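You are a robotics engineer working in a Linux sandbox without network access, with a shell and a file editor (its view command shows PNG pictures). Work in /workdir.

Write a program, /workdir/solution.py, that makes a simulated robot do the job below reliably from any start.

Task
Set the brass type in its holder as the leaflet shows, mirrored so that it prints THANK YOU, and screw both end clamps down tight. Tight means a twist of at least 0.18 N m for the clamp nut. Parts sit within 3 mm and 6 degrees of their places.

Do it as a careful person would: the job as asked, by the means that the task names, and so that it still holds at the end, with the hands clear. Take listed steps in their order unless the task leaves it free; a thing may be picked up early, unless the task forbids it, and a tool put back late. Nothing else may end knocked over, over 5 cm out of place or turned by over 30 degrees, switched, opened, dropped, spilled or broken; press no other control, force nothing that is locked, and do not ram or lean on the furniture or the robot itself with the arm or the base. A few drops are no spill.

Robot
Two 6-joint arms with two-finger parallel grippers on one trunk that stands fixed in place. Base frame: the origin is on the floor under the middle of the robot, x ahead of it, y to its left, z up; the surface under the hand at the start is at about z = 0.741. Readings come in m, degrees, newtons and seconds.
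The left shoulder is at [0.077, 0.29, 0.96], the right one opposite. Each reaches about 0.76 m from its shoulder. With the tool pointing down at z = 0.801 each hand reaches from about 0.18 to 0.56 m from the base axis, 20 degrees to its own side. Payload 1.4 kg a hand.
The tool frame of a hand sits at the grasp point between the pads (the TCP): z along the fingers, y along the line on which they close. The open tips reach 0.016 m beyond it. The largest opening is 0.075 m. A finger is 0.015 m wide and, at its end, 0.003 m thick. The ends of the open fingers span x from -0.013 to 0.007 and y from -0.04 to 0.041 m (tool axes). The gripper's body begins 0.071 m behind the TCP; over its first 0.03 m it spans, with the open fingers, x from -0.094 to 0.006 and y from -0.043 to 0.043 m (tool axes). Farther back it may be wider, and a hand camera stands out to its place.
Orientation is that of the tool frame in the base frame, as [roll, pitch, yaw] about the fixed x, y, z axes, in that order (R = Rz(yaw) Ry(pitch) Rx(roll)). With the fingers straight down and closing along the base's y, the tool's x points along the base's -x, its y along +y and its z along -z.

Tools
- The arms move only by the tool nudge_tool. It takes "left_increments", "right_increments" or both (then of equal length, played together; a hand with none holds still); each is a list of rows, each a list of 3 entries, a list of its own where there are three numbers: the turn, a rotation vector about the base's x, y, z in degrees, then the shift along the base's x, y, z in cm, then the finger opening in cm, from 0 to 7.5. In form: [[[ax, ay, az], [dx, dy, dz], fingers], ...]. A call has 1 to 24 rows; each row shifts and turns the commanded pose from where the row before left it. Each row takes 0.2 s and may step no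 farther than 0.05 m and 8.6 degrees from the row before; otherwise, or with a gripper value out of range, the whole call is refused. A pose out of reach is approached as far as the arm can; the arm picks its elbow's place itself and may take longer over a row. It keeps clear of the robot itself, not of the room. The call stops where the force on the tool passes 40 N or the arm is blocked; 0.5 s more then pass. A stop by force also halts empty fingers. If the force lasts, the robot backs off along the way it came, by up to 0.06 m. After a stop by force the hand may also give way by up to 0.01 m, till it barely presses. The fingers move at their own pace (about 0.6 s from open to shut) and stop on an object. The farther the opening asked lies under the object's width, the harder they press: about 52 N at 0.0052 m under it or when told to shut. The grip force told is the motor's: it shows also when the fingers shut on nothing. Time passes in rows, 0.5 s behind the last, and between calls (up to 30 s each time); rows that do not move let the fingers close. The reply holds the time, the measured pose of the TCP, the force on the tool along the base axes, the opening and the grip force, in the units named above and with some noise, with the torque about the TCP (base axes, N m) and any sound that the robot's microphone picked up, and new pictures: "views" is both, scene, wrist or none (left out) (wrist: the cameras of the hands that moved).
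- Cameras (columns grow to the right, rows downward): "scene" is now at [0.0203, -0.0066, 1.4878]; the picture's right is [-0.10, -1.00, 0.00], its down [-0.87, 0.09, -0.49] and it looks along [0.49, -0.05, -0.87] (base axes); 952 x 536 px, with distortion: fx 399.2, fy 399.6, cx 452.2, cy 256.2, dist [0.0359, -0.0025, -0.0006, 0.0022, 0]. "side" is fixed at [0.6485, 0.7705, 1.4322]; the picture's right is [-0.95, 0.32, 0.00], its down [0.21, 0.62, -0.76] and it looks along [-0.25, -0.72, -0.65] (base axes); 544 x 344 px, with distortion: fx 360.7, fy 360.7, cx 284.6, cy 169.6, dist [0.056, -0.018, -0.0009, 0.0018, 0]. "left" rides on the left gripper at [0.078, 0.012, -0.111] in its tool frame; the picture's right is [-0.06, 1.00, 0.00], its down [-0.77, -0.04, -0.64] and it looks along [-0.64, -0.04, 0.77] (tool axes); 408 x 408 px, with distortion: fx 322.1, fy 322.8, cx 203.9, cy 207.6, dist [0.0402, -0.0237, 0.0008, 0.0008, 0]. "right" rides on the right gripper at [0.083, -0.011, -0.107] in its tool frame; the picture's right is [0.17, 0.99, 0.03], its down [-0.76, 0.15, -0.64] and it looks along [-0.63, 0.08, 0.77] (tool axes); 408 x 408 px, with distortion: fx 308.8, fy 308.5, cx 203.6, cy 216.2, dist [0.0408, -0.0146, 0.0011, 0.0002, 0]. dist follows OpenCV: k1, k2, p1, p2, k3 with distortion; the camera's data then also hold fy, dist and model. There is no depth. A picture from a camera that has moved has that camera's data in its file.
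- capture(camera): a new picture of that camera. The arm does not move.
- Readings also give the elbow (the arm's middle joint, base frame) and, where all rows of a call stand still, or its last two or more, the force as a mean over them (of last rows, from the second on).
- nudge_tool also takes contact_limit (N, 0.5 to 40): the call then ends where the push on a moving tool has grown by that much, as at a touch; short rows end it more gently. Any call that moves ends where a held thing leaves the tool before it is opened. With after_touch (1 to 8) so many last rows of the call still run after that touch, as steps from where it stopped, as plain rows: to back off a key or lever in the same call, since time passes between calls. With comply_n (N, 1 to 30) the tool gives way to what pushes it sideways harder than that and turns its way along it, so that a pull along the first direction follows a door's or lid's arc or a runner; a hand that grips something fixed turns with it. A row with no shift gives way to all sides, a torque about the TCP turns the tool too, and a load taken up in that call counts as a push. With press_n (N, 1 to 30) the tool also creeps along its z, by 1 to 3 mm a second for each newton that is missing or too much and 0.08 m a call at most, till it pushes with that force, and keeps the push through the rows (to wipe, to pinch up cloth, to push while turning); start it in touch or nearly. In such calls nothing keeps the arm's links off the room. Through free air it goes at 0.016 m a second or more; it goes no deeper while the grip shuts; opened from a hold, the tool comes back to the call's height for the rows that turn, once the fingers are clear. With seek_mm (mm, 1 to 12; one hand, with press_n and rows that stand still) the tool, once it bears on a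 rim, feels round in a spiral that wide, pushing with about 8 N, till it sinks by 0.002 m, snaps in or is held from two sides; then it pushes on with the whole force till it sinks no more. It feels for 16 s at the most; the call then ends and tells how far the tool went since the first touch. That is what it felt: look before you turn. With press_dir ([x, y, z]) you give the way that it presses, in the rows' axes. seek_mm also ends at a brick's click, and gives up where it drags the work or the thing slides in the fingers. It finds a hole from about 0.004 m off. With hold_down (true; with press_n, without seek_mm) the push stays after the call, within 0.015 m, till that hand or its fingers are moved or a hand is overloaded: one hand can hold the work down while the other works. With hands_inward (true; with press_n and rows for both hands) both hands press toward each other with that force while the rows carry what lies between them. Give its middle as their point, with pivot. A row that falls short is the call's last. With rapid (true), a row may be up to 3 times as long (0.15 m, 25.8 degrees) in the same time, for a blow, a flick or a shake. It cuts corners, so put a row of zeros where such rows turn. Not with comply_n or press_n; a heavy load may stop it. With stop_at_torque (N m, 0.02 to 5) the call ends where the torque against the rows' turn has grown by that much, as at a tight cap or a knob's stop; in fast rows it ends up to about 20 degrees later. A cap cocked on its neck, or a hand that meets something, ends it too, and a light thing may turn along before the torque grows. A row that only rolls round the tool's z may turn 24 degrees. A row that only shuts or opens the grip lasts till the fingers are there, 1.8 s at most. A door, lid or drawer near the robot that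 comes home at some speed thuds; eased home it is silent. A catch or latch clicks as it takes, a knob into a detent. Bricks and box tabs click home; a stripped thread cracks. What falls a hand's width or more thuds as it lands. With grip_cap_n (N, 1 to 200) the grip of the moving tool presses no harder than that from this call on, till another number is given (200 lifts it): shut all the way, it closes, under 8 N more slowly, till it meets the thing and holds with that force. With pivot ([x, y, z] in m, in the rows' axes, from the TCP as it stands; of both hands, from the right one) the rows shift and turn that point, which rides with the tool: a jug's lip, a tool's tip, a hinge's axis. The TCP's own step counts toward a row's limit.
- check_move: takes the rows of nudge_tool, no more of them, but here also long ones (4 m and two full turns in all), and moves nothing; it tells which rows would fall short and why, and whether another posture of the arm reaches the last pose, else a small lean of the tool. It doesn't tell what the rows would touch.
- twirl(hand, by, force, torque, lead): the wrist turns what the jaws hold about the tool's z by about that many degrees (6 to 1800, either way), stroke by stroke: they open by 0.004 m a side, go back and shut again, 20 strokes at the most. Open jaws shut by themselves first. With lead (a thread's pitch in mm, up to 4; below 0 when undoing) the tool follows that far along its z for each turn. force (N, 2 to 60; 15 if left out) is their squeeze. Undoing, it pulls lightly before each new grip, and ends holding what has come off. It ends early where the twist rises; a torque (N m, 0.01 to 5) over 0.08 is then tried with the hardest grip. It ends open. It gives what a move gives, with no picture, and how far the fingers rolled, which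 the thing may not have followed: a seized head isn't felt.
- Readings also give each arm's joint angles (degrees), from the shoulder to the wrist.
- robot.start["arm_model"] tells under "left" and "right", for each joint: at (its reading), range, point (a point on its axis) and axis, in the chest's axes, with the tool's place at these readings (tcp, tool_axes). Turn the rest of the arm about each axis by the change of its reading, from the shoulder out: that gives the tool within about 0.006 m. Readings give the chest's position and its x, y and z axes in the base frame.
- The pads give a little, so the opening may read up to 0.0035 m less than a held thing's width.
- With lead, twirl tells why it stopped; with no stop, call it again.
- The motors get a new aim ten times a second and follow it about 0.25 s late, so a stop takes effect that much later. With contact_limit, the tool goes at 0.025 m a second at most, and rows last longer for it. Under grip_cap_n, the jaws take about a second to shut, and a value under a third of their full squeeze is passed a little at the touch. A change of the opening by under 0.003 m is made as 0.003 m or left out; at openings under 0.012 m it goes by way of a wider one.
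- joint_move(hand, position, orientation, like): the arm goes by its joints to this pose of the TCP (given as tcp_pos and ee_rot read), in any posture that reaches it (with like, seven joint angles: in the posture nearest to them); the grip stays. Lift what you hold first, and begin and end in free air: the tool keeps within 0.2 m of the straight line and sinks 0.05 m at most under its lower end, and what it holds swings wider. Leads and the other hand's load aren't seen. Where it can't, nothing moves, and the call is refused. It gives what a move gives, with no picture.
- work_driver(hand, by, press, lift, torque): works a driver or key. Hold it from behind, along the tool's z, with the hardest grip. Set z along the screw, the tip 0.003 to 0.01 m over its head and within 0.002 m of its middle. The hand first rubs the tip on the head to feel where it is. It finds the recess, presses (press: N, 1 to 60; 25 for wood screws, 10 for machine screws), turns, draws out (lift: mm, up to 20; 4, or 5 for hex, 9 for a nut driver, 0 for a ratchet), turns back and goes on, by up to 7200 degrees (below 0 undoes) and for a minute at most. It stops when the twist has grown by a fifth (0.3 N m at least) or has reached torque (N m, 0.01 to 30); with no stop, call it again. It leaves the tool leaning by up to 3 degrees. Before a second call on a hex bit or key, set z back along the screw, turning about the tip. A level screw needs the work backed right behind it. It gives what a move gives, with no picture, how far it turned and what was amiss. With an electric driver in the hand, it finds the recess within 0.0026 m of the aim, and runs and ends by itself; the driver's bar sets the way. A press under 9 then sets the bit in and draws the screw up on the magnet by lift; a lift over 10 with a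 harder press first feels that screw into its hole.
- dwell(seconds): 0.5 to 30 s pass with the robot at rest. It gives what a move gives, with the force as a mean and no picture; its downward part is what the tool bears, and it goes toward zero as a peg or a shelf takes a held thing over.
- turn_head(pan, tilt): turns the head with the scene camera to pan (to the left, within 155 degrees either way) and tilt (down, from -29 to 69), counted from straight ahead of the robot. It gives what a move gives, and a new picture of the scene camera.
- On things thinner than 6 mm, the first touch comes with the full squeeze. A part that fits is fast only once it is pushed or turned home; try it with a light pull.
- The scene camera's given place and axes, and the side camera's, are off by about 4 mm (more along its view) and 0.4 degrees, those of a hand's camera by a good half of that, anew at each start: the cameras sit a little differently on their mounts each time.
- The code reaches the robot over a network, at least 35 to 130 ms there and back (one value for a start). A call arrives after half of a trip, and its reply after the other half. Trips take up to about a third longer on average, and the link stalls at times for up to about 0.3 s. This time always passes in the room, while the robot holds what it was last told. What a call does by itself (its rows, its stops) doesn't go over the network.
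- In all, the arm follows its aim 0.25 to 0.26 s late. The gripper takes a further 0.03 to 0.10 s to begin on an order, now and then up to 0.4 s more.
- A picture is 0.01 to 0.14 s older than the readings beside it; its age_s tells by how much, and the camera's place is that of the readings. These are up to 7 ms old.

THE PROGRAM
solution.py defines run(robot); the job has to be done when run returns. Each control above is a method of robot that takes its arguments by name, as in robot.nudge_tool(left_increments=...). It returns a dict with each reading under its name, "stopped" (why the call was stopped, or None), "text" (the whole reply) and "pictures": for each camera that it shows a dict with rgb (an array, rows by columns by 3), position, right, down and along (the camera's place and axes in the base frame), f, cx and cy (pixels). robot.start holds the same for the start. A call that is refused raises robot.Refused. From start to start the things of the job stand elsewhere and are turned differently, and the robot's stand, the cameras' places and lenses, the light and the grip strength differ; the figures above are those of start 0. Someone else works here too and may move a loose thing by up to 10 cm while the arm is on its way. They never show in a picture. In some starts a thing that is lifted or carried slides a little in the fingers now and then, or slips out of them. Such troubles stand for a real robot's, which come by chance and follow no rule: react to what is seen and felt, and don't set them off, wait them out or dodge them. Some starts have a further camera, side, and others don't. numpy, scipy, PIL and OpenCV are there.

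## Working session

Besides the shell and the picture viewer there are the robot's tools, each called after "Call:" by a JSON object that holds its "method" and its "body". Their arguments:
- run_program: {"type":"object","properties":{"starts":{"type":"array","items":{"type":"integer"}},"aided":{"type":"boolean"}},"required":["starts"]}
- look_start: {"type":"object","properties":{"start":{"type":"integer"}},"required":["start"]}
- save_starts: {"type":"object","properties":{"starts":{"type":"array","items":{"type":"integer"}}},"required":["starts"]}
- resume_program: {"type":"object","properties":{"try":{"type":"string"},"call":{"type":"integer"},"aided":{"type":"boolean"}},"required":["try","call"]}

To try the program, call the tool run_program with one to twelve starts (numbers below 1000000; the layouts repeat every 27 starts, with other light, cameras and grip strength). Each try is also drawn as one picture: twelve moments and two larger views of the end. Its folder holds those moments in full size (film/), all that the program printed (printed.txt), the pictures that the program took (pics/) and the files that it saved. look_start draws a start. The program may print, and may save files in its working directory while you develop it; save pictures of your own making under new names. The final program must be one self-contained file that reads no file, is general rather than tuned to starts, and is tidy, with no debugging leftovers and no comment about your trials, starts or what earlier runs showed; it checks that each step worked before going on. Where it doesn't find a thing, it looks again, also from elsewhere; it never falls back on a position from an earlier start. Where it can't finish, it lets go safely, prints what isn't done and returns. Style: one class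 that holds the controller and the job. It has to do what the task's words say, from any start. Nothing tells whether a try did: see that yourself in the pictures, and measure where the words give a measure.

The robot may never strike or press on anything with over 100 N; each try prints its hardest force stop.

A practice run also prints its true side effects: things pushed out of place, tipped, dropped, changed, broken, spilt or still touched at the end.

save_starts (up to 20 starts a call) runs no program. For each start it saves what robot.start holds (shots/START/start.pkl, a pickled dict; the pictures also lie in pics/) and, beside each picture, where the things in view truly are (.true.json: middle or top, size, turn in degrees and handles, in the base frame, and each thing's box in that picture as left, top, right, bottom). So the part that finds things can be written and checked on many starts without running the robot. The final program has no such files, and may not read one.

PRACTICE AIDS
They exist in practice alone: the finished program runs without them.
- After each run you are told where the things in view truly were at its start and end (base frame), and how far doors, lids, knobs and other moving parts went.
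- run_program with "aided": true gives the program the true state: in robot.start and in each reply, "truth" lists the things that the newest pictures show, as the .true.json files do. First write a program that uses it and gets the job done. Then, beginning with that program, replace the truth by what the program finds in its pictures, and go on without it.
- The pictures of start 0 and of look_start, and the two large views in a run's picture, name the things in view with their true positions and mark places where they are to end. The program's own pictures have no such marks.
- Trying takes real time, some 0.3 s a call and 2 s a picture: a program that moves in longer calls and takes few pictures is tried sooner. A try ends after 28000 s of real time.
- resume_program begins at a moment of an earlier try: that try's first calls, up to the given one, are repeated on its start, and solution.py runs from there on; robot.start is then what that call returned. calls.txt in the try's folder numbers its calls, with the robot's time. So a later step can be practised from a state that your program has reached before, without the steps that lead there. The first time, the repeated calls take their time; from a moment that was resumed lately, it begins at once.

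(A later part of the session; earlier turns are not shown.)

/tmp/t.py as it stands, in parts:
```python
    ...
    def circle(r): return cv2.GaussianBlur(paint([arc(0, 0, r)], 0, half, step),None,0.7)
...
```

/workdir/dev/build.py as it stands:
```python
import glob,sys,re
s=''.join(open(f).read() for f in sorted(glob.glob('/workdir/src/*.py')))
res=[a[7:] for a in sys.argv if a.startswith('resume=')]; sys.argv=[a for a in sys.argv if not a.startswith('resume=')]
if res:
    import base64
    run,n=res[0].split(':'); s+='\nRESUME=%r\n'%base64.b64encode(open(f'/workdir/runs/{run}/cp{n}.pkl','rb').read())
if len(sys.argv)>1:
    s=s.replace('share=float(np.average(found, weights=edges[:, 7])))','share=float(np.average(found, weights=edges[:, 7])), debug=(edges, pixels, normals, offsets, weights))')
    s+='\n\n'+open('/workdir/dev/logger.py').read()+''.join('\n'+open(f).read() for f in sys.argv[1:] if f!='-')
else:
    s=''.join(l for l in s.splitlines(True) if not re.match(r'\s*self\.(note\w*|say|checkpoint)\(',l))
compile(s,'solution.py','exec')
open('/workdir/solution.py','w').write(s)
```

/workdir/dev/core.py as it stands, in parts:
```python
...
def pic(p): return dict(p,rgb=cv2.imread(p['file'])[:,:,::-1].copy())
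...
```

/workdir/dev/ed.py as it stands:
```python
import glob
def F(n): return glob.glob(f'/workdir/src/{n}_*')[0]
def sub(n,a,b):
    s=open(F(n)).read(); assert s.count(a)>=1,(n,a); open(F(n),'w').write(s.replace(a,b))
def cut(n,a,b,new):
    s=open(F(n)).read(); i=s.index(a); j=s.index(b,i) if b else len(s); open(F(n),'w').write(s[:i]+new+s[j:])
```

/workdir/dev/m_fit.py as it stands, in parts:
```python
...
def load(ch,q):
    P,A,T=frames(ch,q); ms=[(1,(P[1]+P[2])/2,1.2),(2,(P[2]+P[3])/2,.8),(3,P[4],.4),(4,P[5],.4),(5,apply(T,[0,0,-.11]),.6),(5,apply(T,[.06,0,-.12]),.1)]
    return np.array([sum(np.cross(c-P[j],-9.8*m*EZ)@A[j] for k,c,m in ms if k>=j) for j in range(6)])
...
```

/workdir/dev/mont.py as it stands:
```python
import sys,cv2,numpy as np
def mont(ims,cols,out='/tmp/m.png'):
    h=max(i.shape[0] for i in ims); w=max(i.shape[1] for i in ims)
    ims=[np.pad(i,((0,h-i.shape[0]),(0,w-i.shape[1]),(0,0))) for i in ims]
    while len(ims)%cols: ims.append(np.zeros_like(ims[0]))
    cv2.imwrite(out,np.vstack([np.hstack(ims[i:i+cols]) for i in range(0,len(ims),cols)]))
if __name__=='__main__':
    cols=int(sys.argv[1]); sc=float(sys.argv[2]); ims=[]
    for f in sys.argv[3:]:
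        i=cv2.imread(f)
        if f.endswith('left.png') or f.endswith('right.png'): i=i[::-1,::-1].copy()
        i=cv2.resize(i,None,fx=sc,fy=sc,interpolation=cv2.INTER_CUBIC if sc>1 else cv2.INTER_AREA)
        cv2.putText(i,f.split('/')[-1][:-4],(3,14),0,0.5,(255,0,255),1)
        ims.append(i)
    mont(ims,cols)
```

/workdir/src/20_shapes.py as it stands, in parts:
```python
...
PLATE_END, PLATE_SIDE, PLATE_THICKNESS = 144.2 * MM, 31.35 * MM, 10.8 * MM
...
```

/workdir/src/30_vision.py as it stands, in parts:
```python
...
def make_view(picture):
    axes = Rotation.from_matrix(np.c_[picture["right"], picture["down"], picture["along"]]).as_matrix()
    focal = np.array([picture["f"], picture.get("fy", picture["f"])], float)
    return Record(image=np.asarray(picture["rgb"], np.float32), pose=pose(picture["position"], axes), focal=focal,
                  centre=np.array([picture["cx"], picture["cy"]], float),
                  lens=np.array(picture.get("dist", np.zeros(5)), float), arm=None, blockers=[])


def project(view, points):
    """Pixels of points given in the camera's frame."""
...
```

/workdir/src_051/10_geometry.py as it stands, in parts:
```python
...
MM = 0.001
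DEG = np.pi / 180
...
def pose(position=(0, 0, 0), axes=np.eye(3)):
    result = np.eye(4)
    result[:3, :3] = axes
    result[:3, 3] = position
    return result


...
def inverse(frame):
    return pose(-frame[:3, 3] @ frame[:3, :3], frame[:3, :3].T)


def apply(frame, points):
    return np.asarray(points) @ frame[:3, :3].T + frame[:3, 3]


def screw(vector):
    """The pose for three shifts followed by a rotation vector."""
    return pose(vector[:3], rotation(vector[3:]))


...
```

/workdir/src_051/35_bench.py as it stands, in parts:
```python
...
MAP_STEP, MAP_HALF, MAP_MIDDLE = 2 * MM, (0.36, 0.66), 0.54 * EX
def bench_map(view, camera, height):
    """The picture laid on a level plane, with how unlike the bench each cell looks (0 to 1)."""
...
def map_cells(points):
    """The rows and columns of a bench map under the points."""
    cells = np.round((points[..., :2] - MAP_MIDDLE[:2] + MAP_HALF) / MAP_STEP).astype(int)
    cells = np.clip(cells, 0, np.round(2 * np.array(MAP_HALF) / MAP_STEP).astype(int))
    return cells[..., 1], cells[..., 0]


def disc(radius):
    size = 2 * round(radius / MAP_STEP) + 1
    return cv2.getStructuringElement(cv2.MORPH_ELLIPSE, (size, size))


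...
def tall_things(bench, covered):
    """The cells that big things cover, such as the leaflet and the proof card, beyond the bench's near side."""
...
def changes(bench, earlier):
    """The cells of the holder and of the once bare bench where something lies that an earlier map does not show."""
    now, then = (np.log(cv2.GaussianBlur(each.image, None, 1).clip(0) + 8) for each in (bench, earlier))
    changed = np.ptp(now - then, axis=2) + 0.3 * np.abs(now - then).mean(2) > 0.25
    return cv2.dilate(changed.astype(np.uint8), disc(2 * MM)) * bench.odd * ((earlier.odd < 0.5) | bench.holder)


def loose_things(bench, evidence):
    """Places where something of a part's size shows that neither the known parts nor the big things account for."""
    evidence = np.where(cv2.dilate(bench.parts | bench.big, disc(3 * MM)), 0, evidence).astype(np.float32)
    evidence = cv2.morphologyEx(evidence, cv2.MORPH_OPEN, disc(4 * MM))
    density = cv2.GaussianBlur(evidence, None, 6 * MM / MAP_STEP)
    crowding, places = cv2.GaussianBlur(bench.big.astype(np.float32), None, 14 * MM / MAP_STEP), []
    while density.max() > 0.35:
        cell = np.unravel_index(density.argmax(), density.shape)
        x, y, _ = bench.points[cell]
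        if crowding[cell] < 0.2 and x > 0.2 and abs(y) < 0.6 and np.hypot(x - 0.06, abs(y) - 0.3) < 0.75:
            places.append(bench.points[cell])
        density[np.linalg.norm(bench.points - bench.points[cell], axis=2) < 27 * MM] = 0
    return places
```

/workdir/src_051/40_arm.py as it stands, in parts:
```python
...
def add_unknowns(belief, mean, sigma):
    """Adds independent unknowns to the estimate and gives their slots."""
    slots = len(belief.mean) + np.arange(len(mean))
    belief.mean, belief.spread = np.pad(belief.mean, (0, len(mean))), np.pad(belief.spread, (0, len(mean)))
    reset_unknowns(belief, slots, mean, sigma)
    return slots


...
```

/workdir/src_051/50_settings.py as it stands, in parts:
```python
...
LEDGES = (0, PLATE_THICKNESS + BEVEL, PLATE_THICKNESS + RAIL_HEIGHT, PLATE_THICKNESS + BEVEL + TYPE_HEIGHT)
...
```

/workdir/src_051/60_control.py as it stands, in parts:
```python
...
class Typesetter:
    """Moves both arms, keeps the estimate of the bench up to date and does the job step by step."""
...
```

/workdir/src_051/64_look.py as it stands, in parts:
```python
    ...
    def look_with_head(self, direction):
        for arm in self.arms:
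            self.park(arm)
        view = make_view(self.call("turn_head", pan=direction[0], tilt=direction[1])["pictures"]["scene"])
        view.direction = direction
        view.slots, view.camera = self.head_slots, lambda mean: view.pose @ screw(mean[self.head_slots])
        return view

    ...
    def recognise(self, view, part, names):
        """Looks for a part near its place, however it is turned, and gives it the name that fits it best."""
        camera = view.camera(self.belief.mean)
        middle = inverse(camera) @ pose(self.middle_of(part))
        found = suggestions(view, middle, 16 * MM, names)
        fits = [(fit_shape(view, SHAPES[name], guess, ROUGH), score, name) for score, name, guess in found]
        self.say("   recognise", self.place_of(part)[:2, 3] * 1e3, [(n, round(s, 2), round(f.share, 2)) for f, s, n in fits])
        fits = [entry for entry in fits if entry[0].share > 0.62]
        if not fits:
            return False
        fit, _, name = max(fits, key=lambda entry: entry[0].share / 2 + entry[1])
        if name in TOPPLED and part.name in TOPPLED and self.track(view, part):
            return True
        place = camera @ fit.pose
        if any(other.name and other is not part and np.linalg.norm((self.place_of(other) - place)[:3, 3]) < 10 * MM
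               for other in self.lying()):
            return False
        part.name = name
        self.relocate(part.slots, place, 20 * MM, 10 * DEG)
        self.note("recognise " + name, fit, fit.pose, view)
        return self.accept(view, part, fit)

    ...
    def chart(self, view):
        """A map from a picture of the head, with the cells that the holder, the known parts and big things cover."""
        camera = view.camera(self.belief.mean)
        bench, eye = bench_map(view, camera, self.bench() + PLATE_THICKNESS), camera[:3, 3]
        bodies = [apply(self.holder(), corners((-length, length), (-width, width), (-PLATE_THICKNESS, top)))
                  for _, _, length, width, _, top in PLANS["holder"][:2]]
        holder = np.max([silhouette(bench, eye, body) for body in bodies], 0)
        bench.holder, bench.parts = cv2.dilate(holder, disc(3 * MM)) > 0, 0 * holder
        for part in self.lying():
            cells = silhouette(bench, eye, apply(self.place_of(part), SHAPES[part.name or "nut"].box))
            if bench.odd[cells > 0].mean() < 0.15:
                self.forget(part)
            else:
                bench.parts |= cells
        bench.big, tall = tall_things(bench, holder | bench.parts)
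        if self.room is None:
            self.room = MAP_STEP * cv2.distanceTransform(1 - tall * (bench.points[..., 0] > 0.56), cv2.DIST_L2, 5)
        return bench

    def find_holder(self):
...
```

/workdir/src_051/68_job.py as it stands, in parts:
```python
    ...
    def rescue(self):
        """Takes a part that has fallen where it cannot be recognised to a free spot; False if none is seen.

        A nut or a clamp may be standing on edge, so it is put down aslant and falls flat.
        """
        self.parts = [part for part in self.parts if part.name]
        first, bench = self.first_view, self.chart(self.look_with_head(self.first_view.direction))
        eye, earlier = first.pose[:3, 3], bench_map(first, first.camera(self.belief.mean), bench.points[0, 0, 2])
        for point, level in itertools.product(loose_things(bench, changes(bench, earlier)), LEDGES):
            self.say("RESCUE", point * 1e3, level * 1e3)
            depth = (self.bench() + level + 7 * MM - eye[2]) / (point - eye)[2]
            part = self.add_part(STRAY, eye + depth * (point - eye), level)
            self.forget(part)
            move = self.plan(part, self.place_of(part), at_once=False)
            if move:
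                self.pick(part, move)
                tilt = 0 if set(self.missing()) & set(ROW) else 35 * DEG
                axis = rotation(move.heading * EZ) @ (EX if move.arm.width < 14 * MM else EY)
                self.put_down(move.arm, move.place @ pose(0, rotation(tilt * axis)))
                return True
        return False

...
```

View /workdir/runs/051_start1104/film.png

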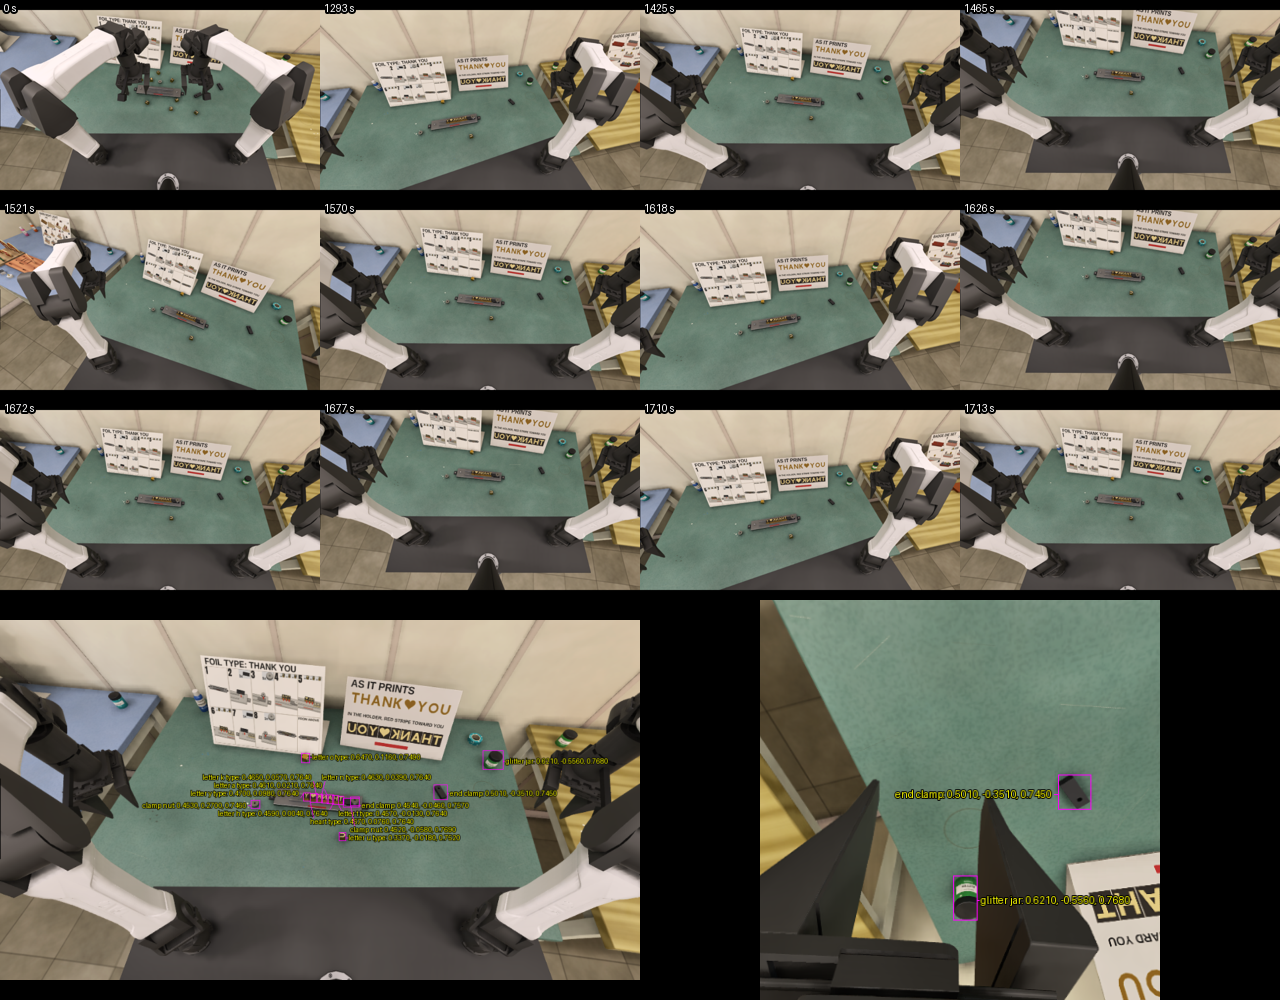

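```bash
cd /workdir/dev && cat core.py | head -60; cat logger.py; cat cp.py; python3 - <<'EOF'
import cv2,glob,numpy as np
d='/workdir/runs/051_start1104/pics/'
ims=[]
for n in ('003','683','684','687'):
    im=cv2.imread(d+n+'_scene.png'); 
    c={'003':(455,200),'683':(455,200),'684':(550,245),'687':(455,200)}[n]
    ims.append(cv2.resize(im[c[1]-40:c[1]+40,c[0]-60:c[0]+60],None,fx=5,fy=5,interpolation=cv2.INTER_CUBIC))
cv2.imwrite('/tmp/m.png',np.vstack([np.hstack(ims[:2]),np.hstack(ims[2:])]))
EOF
```

```text
import glob as _g
for _f in sorted(_g.glob('/workdir/src/[1-5]*.py')): exec(compile(open(_f).read().replace('share=float(np.average(found, weights=edges[:, 7])))','share=float(np.average(found, weights=edges[:, 7])), debug=(edges, pixels, normals, offsets, weights))'),_f,'exec'))
import pickle,json,glob,time,sys
from mont import mont
np.set_printoptions(precision=4,suppress=True,linewidth=170)
def loadrun(run):
    L=pickle.load(open(f'/workdir/runs/{run}/log.pkl','rb'))
    F={c:sorted(glob.glob(f'/workdir/runs/{run}/pics/*_{c}.png'),key=lambda f:int(f.split('/')[-1].split('_')[0])) for c in ('left','right','scene','side')}
    k={c:0 for c in F}
    for e in L:
        for c,p in e['r']['pictures'].items():
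            p['file']=F[c][k[c]]; k[c]+=1
    return L
def pic(p): return dict(p,rgb=cv2.imread(p['file'])[:,:,::-1].copy())
def read_pose(r,h): return pose(r[h+'_tcp_pos'],Rotation.from_euler('xyz',r[h+'_ee_rot'],degrees=True).as_matrix())
def tname(t):
    n=t['name']; return 'nut' if 'nut' in n else 'clamp' if 'clamp' in n else 'heart' if 'heart' in n else n.split()[1].upper() if 'letter' in n else None
def tpose(t,z):
    P=upright([*t['centre'][:2],z],t['yaw']*DEG)
    return P@pose((CLAMP_NOSE-CLAMP_TAIL)/2*EX) if tname(t)=='clamp' else P
def draw(view,fits,sc=2,crop=None,size=None):
    i=cv2.resize(view.image[:,:,::-1].clip(0,255).astype(np.uint8),None,fx=sc,fy=sc,interpolation=cv2.INTER_CUBIC)
    for f in fits:
        if not f.count: continue
        e=f.debug[0]; px=project(view,apply(f.pose,e[:,:3])); w=f.debug[4]
        for u,k in zip(px,w): cv2.circle(i,tuple(np.round(((u+.5)*sc-.5)*16).astype(int)),14,(255,0,255) if k>.2 else (255,255,0),-1,cv2.LINE_AA,4)
    if crop is not None:
        u=((crop[:2]+.5)*sc).astype(int); r=int(crop[2]*sc); i=np.pad(i,((400,400),(400,400),(0,0)))[u[1]+400-r:u[1]+400+r,u[0]+400-r:u[0]+400+r]
    if size: i=cv2.resize(i,(size,size),interpolation=cv2.INTER_AREA)
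    return i[::-1,::-1].copy()
def jac(ch,q):
    T=forward(ch,q); return np.transpose([mismatch(T,forward(ch,q+1e-6*u))/1e-6 for u in np.eye(6)])
def chains(L): return {h:make_chain(L[0]['r']['arm_model'][h],pose(L[0]['r']['chest position'])) for h in ('left','right')}
import pickle,traceback,copy,time
np.set_printoptions(precision=1,suppress=True,linewidth=220)
U6=np.array([1e3]*3+[1/DEG]*3)
def tname(t):
    n=t['name']; return 'nut' if 'nut' in n else 'clamp' if 'clamp' in n else 'heart' if 'heart' in n else n.split()[1].upper() if 'letter' in n else None
class Logged(Typesetter):
    def __init__(s,robot):
        s.log=[]; s.n=0; s.notes=open('notes.txt','w'); s.t=0; s.truth=[]; s.t0=time.time(); s.npic=0
        s.rec('start',{},robot.start); s.robot=robot
        if 'RESUME' not in globals(): super().__init__(robot)
        g=globals(); fs,fh=fit_shape,fit_holder; names={id(v):k for k,v in SHAPES.items()}
        def fs2(view,outline,guess,spread,blockers=()):
            if id(outline) in names: s.log[-1].setdefault('args',[]).append((names[id(outline)],guess,spread,[*view.blockers,*blockers]))
            return fs(view,outline,guess,spread,blockers)
        def fh2(view,guess,spread,blockers):
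            s.log[-1].setdefault('args',[]).append(('holder',guess,spread,[*view.blockers,*blockers])); return fh(view,guess,spread,blockers)
        g['fit_shape'],g['fit_holder']=fs2,fh2; am=assimilate
        def am2(*a,**k):
            ok=am(*a,**k)
            if not ok: s.say('GATED')
            return ok
        g['assimilate']=am2
    def say(s,*a): print(f'[{s.n}]',*(round(float(x),2) if isinstance(x,(float,np.floating)) else x for x in a),file=s.notes,flush=True)
    def rec(s,name,kw,r):
        d={k:v for k,v in r.items() if k!='pictures'}
        d['pictures']={c:{k:v for k,v in p.items() if k!='rgb'} for c,p in r['pictures'].items()}
        s.npic+=len(d['pictures'])
        if r.get('truth') and d['pictures']: s.truth=r['truth']
        s.log.append(dict(n=s.n,name=name,kw=kw,r=d,fits=[])); s.t=r.get('t',s.t)
        for l in r.get('text','').splitlines():
            if any(w in l.lower() for w in ('sound','heard','short','thud','crack','click')): s.say('TEXT',l[:200])
    def call(s,control,**kw):
        s.n+=1; r=super().call(control,**kw); s.rec(control,kw,r)
        s.log[-1]['q']={a.hand:a.joints.copy() for a in s.arms}; s.log[-1]['tool']={a.hand:s.tool(a) for a in s.arms}
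        return r
    def drive(s,arm,commands,*a,**k):
        try: return super().drive(arm,commands,*a,**k)
        finally: s.log[-1]['cmd']={a.hand:a.command.copy() for a in s.arms}; s.log[-1]['hand']=arm.hand
    def note(s,tag,fit,guess,view):
        fit.count=len(fit.debug[0]) if hasattr(fit,'debug') else 0
        s.say('    fit',tag,f'{fit.share:.2f}',fit.count,between(guess,fit.pose)*U6)
        if fit.count: s.log[-1]['fits'].append(dict(tag=tag,pose=fit.pose,px=project(view,apply(fit.pose,fit.debug[0][:,:3])).astype(np.float32),w=fit.debug[4].astype(np.float32),share=fit.share,guess=guess))
        s.log[-1]['camera']=view.camera(s.belief.mean); s.log[-1]['mount']={a.hand:a.mount for a in s.arms}; s.log[-1]['holder']=s.holder(); s.log[-1]['width']={a.hand:a.width for a in s.arms}
    def note_chart(s,b,covered,big,tall):
        im=b.image[:,:,::-1].clip(0,255).astype(np.uint8).copy(); im[big>0,0]=255; im[tall>0,2]=255; im[tall>0,1]//=2; im[covered>0,2]=200
        for p in loose_things(b,covered,big): r,c=map_cells(p); cv2.circle(im,(int(c),int(r)),10,(255,0,255),1)
        cv2.imwrite(f'chart{s.n}.png',im.transpose(1,0,2)[::-1,::-1])
    def checkpoint(s,tag):
        keep={k:v for k,v in vars(s).items() if k not in ('robot','log','notes','t0','npic')}
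        if s.first_view: keep['first_view']=Record(**{**vars(s.first_view),'camera':None,'image':cv2.imencode('.jpg',s.first_view.image.astype(np.uint8))[1]})
        pickle.dump(keep,open(f'cp{s.n}.pkl','wb')); s.say('CHECKPOINT',tag)
    def prepare(s):
        return 'RESUME' in globals() or super().prepare()
    def restore(s):
        import base64
        s.fumbles=[]; s.shaken=False
        vars(s).update(pickle.loads(base64.b64decode(RESUME))); s.log[0]['n']=s.n
        v=s.first_view; v.image=cv2.imdecode(v.image,1).astype(np.float32); v.camera=lambda mean: v.pose@screw(mean[s.head_slots])
    def save(s):
        pickle.dump(s.log,open('log.pkl','wb')); print(f'calls {s.n} pics {s.npic} t {s.t:.0f} real {time.time()-s.t0:.0f} cpu {time.process_time():.0f}')
JOB=Logged
def run(robot):
    j=JOB(robot)
    if 'RESUME' in globals(): j.restore()
    try: j.work()
    except Exception: print(traceback.format_exc()[-700:])
    finally: j.save()
import glob,re,sys,time,pickle
src=''.join(open(f).read() for f in sorted(glob.glob('/workdir/src/*.py')))
exec(''.join(l for l in src.splitlines(True) if not re.match(r'\s*self\.(note\w*|say|checkpoint)\(',l)))
np.set_printoptions(precision=3,suppress=True,linewidth=200)
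def load(run,n):
    s=Typesetter.__new__(Typesetter); vars(s).update(pickle.load(open(f'/workdir/runs/{run}/cp{n}.pkl','rb'))); return s[ WARN:0@0.032] global loadsave.cpp:275 findDecoder imread_('/workdir/runs/051_start1104/pics/683_scene.png'): can't open/read file: check file path/integrity
Traceback (most recent call last):
  File "<stdin>", line 7, in <module>
TypeError: 'NoneType' object is not subscriptable
```

View /tmp/m.png

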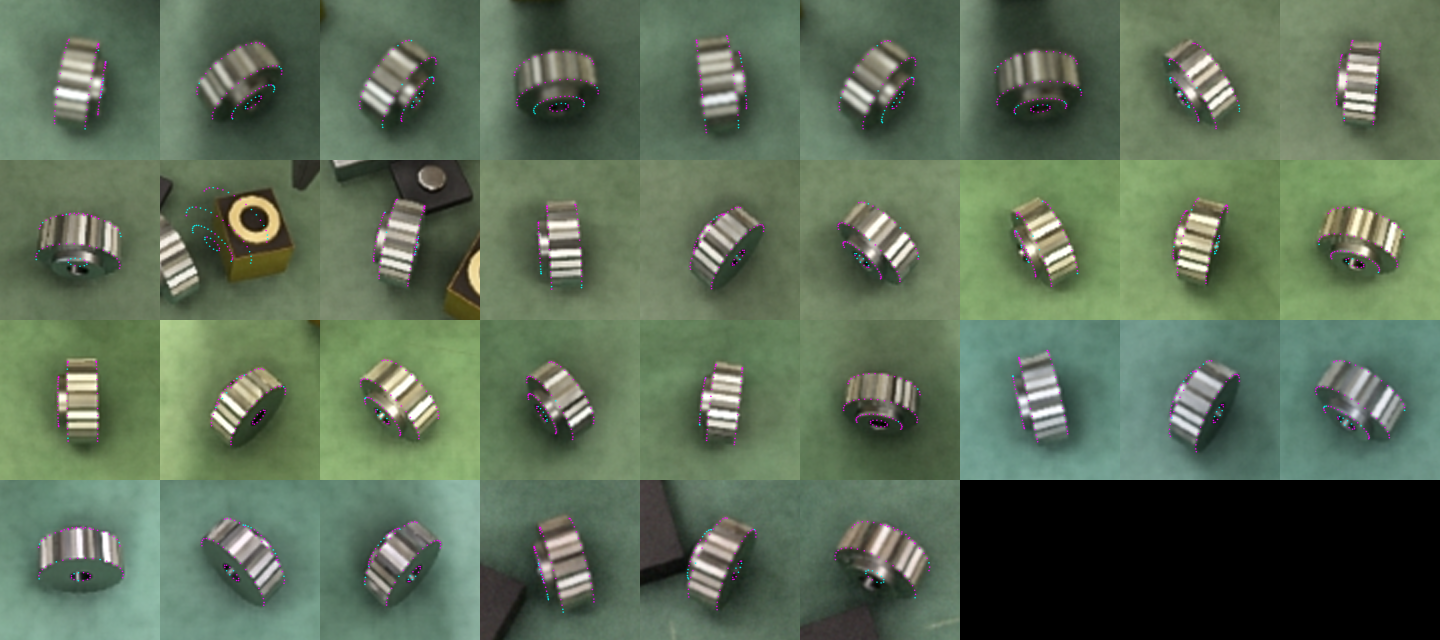

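```bash
cd /workdir/dev && ls ../runs/051_start1104/pics | grep scene.png | sort -n | head -12; sed -n 660,690p ../runs/051_start1104/calls.txt | cut -c1-100; python3 - <<'EOF'
from core import *
d='/workdir/runs/051_start1104/pics/'
fs=sorted(glob.glob(d+'*_scene.png'),key=lambda f:int(f.split('/')[-1].split('_')[0]))
ims=[]
for f in [fs[1],fs[4],fs[5],fs[6]]:
    p=json.load(open(f[:-4]+'.json')); p['file']=f; v=make_view(pic(p))
    u=project(v,apply(inverse(v.pose),np.array([0.647,0.116,0.749]))).astype(int); im=cv2.imread(f)
    ims.append(cv2.resize(im[u[1]-30:u[1]+30,u[0]-50:u[0]+50],None,fx=6,fy=6,interpolation=cv2.INTER_CUBIC))
cv2.imwrite('/tmp/m.png',np.vstack([np.hstack(ims[:2]),np.hstack(ims[2:])]))
EOF
```

```text
000_scene.png
003_scene.png
027_scene.png
066_scene.png
734_scene.png
735_scene.png
736_scene.png
737_scene.png
738_scene.png
756_scene.png
757_scene.png
758_scene.png
660 931.7 s nudge_tool
661 933.9 s nudge_tool
662 933.9 s capture
663 936.9 s nudge_tool
664 939.7 s nudge_tool
665 941.5 s nudge_tool
666 941.5 s capture
667 943.5 s nudge_tool
668 943.5 s capture
669 944.5 s nudge_tool
670 945.4 s nudge_tool
671 946.4 s nudge_tool
672 947.3 s nudge_tool
673 948.3 s nudge_tool
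674 949.2 s nudge_tool
675 950.5 s nudge_tool
676 950.5 s capture
677 953.1 s nudge_tool
678 953.9 s nudge_tool
679 955.0 s nudge_tool
680 955.8 s joint_move
681 960.4 s nudge_tool
682 961.3 s joint_move
683 962.5 s turn_head
684 964.0 s turn_head
685 965.7 s turn_head
686 967.2 s turn_head
687 968.6 s turn_head
688 969.6 s joint_move
689 973.2 s nudge_tool
690 973.2 s capture
```

View /tmp/m.png

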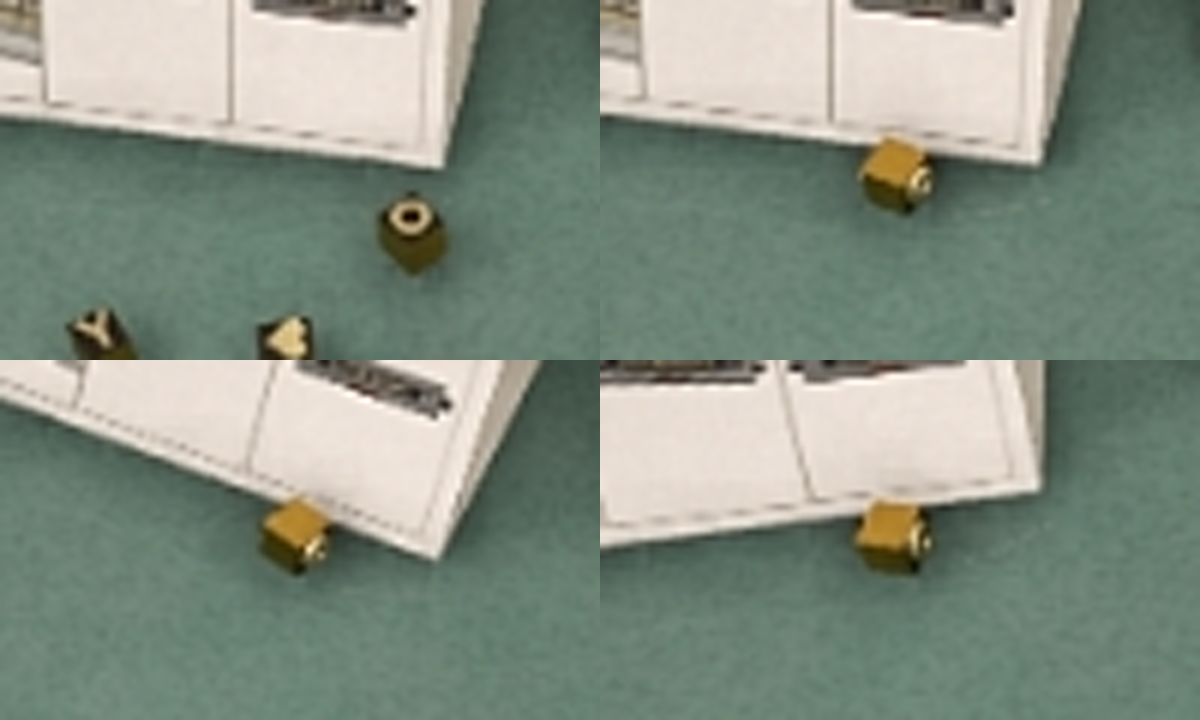

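```bash
cd /workdir/dev && python3 - <<'EOF'
from ed import *
cut(35,"def loose_things(bench, evidence):",None,'''def loose_things(bench, evidence):
    """Places where something unknown of a part's size shows; next to the big things, only what is new counts."""
    covered = cv2.dilate(bench.parts, disc(3 * MM)) | cv2.dilate(bench.big, disc(3 * MM)) & (bench.new < 0.5)
    evidence = cv2.morphologyEx(np.where(covered, 0, evidence).astype(np.float32), cv2.MORPH_OPEN, disc(4 * MM))
    density = cv2.GaussianBlur(evidence, None, 6 * MM / MAP_STEP)
    crowding, places = cv2.GaussianBlur(bench.big.astype(np.float32), None, 14 * MM / MAP_STEP) * (bench.new < 0.5), []
    while density.max() > 0.35:
        cell = np.unravel_index(density.argmax(), density.shape)
        x, y, _ = bench.points[cell]
        if crowding[cell] < 0.2 and x > 0.2 and abs(y) < 0.6 and np.hypot(x - 0.06, abs(y) - 0.3) < 0.75:
            places.append(bench.points[cell])
        density[np.linalg.norm(bench.points - bench.points[cell], axis=2) < 27 * MM] = 0
    return places
''')
sub(64,'''        camera = view.camera(self.belief.mean)
        bench, eye = bench_map(view, camera, self.bench() + PLATE_THICKNESS), camera[:3, 3]
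''','''        bench, earlier = (bench_map(each, each.camera(self.belief.mean), self.bench() + PLATE_THICKNESS)
                          for each in (view, self.first_view))
        eye = view.camera(self.belief.mean)[:3, 3]
''')
sub(64,'''        bench.big, tall = tall_things(bench, holder | bench.parts)
''','''        bench.new = changes(bench, earlier) * (view.direction == self.first_view.direction)
        bench.big, tall = tall_things(bench, holder | bench.parts)
''')
sub(68,'''        first, bench = self.first_view, self.chart(self.look_with_head(self.first_view.direction))
        eye, earlier = first.pose[:3, 3], bench_map(first, first.camera(self.belief.mean), bench.points[0, 0, 2])
        for point, level in itertools.product(loose_things(bench, changes(bench, earlier)), LEDGES):
''','''        eye, bench = self.first_view.pose[:3, 3], self.chart(self.look_with_head(self.first_view.direction))
        for point, level in itertools.product(loose_things(bench, bench.new), LEDGES):
''')
EOF
cat > t_new.py <<'EOF'
from cp import *
import json
def views(run):
    fs=sorted(glob.glob(f'/workdir/runs/{run}/pics/*_scene.png'),key=lambda f:int(f.split('/')[-1].split('_')[0]))[1:]
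    out=[]
    for f in fs:
        p=json.load(open(f[:-4]+'.json')); p['rgb']=cv2.imread(f)[:,:,::-1].copy(); v=make_view(p); v.file=f
        v.direction=tuple(np.round(v.pose[:3,2],1)); out.append(v)
    return out
ims=[]
for run in sys.argv[1:]:
    V=views(run); s=Typesetter.__new__(Typesetter)
    s.belief=Record(mean=np.zeros(0),spread=np.zeros((0,0))); s.arms=[]; s.parts=[]; s.room=None
    s.bench_slot=add_unknowns(s.belief,[0.741],[10*MM]); s.head_slots=add_unknowns(s.belief,np.zeros(6),np.r_[3*MM,3*MM,5*MM,np.full(3,.3*DEG)]); s.holder_slots=add_unknowns(s.belief,np.zeros(4),np.ones(4))
    for v in V: v.slots=s.head_slots; v.camera=lambda mean,v=v: v.pose@screw(mean[s.head_slots])
    s.look_with_head=lambda d:V[0]; s.find_holder()
    same=[v for v in V if np.abs(v.pose-V[0].pose).max()<0.02]
    for v in same: v.direction=V[0].direction
    v=same[-1]; b=s.chart(v); im=b.image[:,:,::-1].clip(0,255).astype(np.uint8).copy(); im[b.new>0.5,2]=255
    for p in loose_things(b,b.odd*~b.holder): r,c=map_cells(p); cv2.circle(im,(int(c),int(r)),10,(255,0,255),1)
    ims.append(im.transpose(1,0,2)[::-1,::-1])
ims+=[ims[0]*0]*(len(ims)%2)
cv2.imwrite('/tmp/m.png',np.vstack([np.hstack(ims[i:i+2]) for i in range(0,len(ims),2)]))
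EOF
python3 t_new.py 051_start1104 051_start1101 051_start1106 051_start1109 051_start1110 051_start1111
```

```text
(no output)
```

View /tmp/m.png

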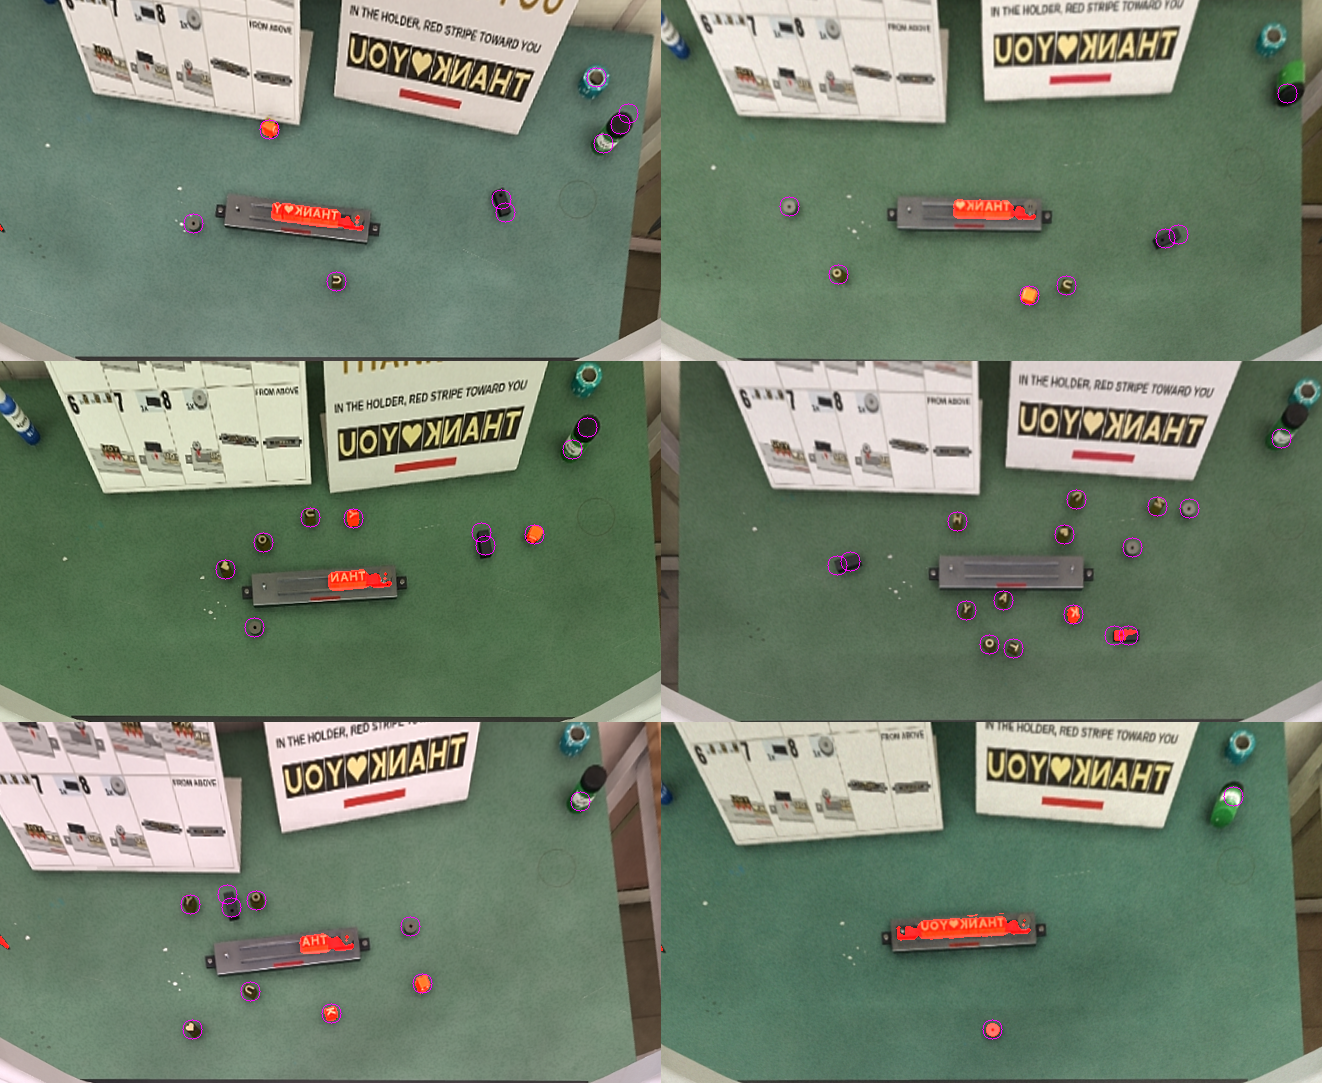

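```bash
cd /workdir && python3 dev/build.py -
```

```text
(no output)
```

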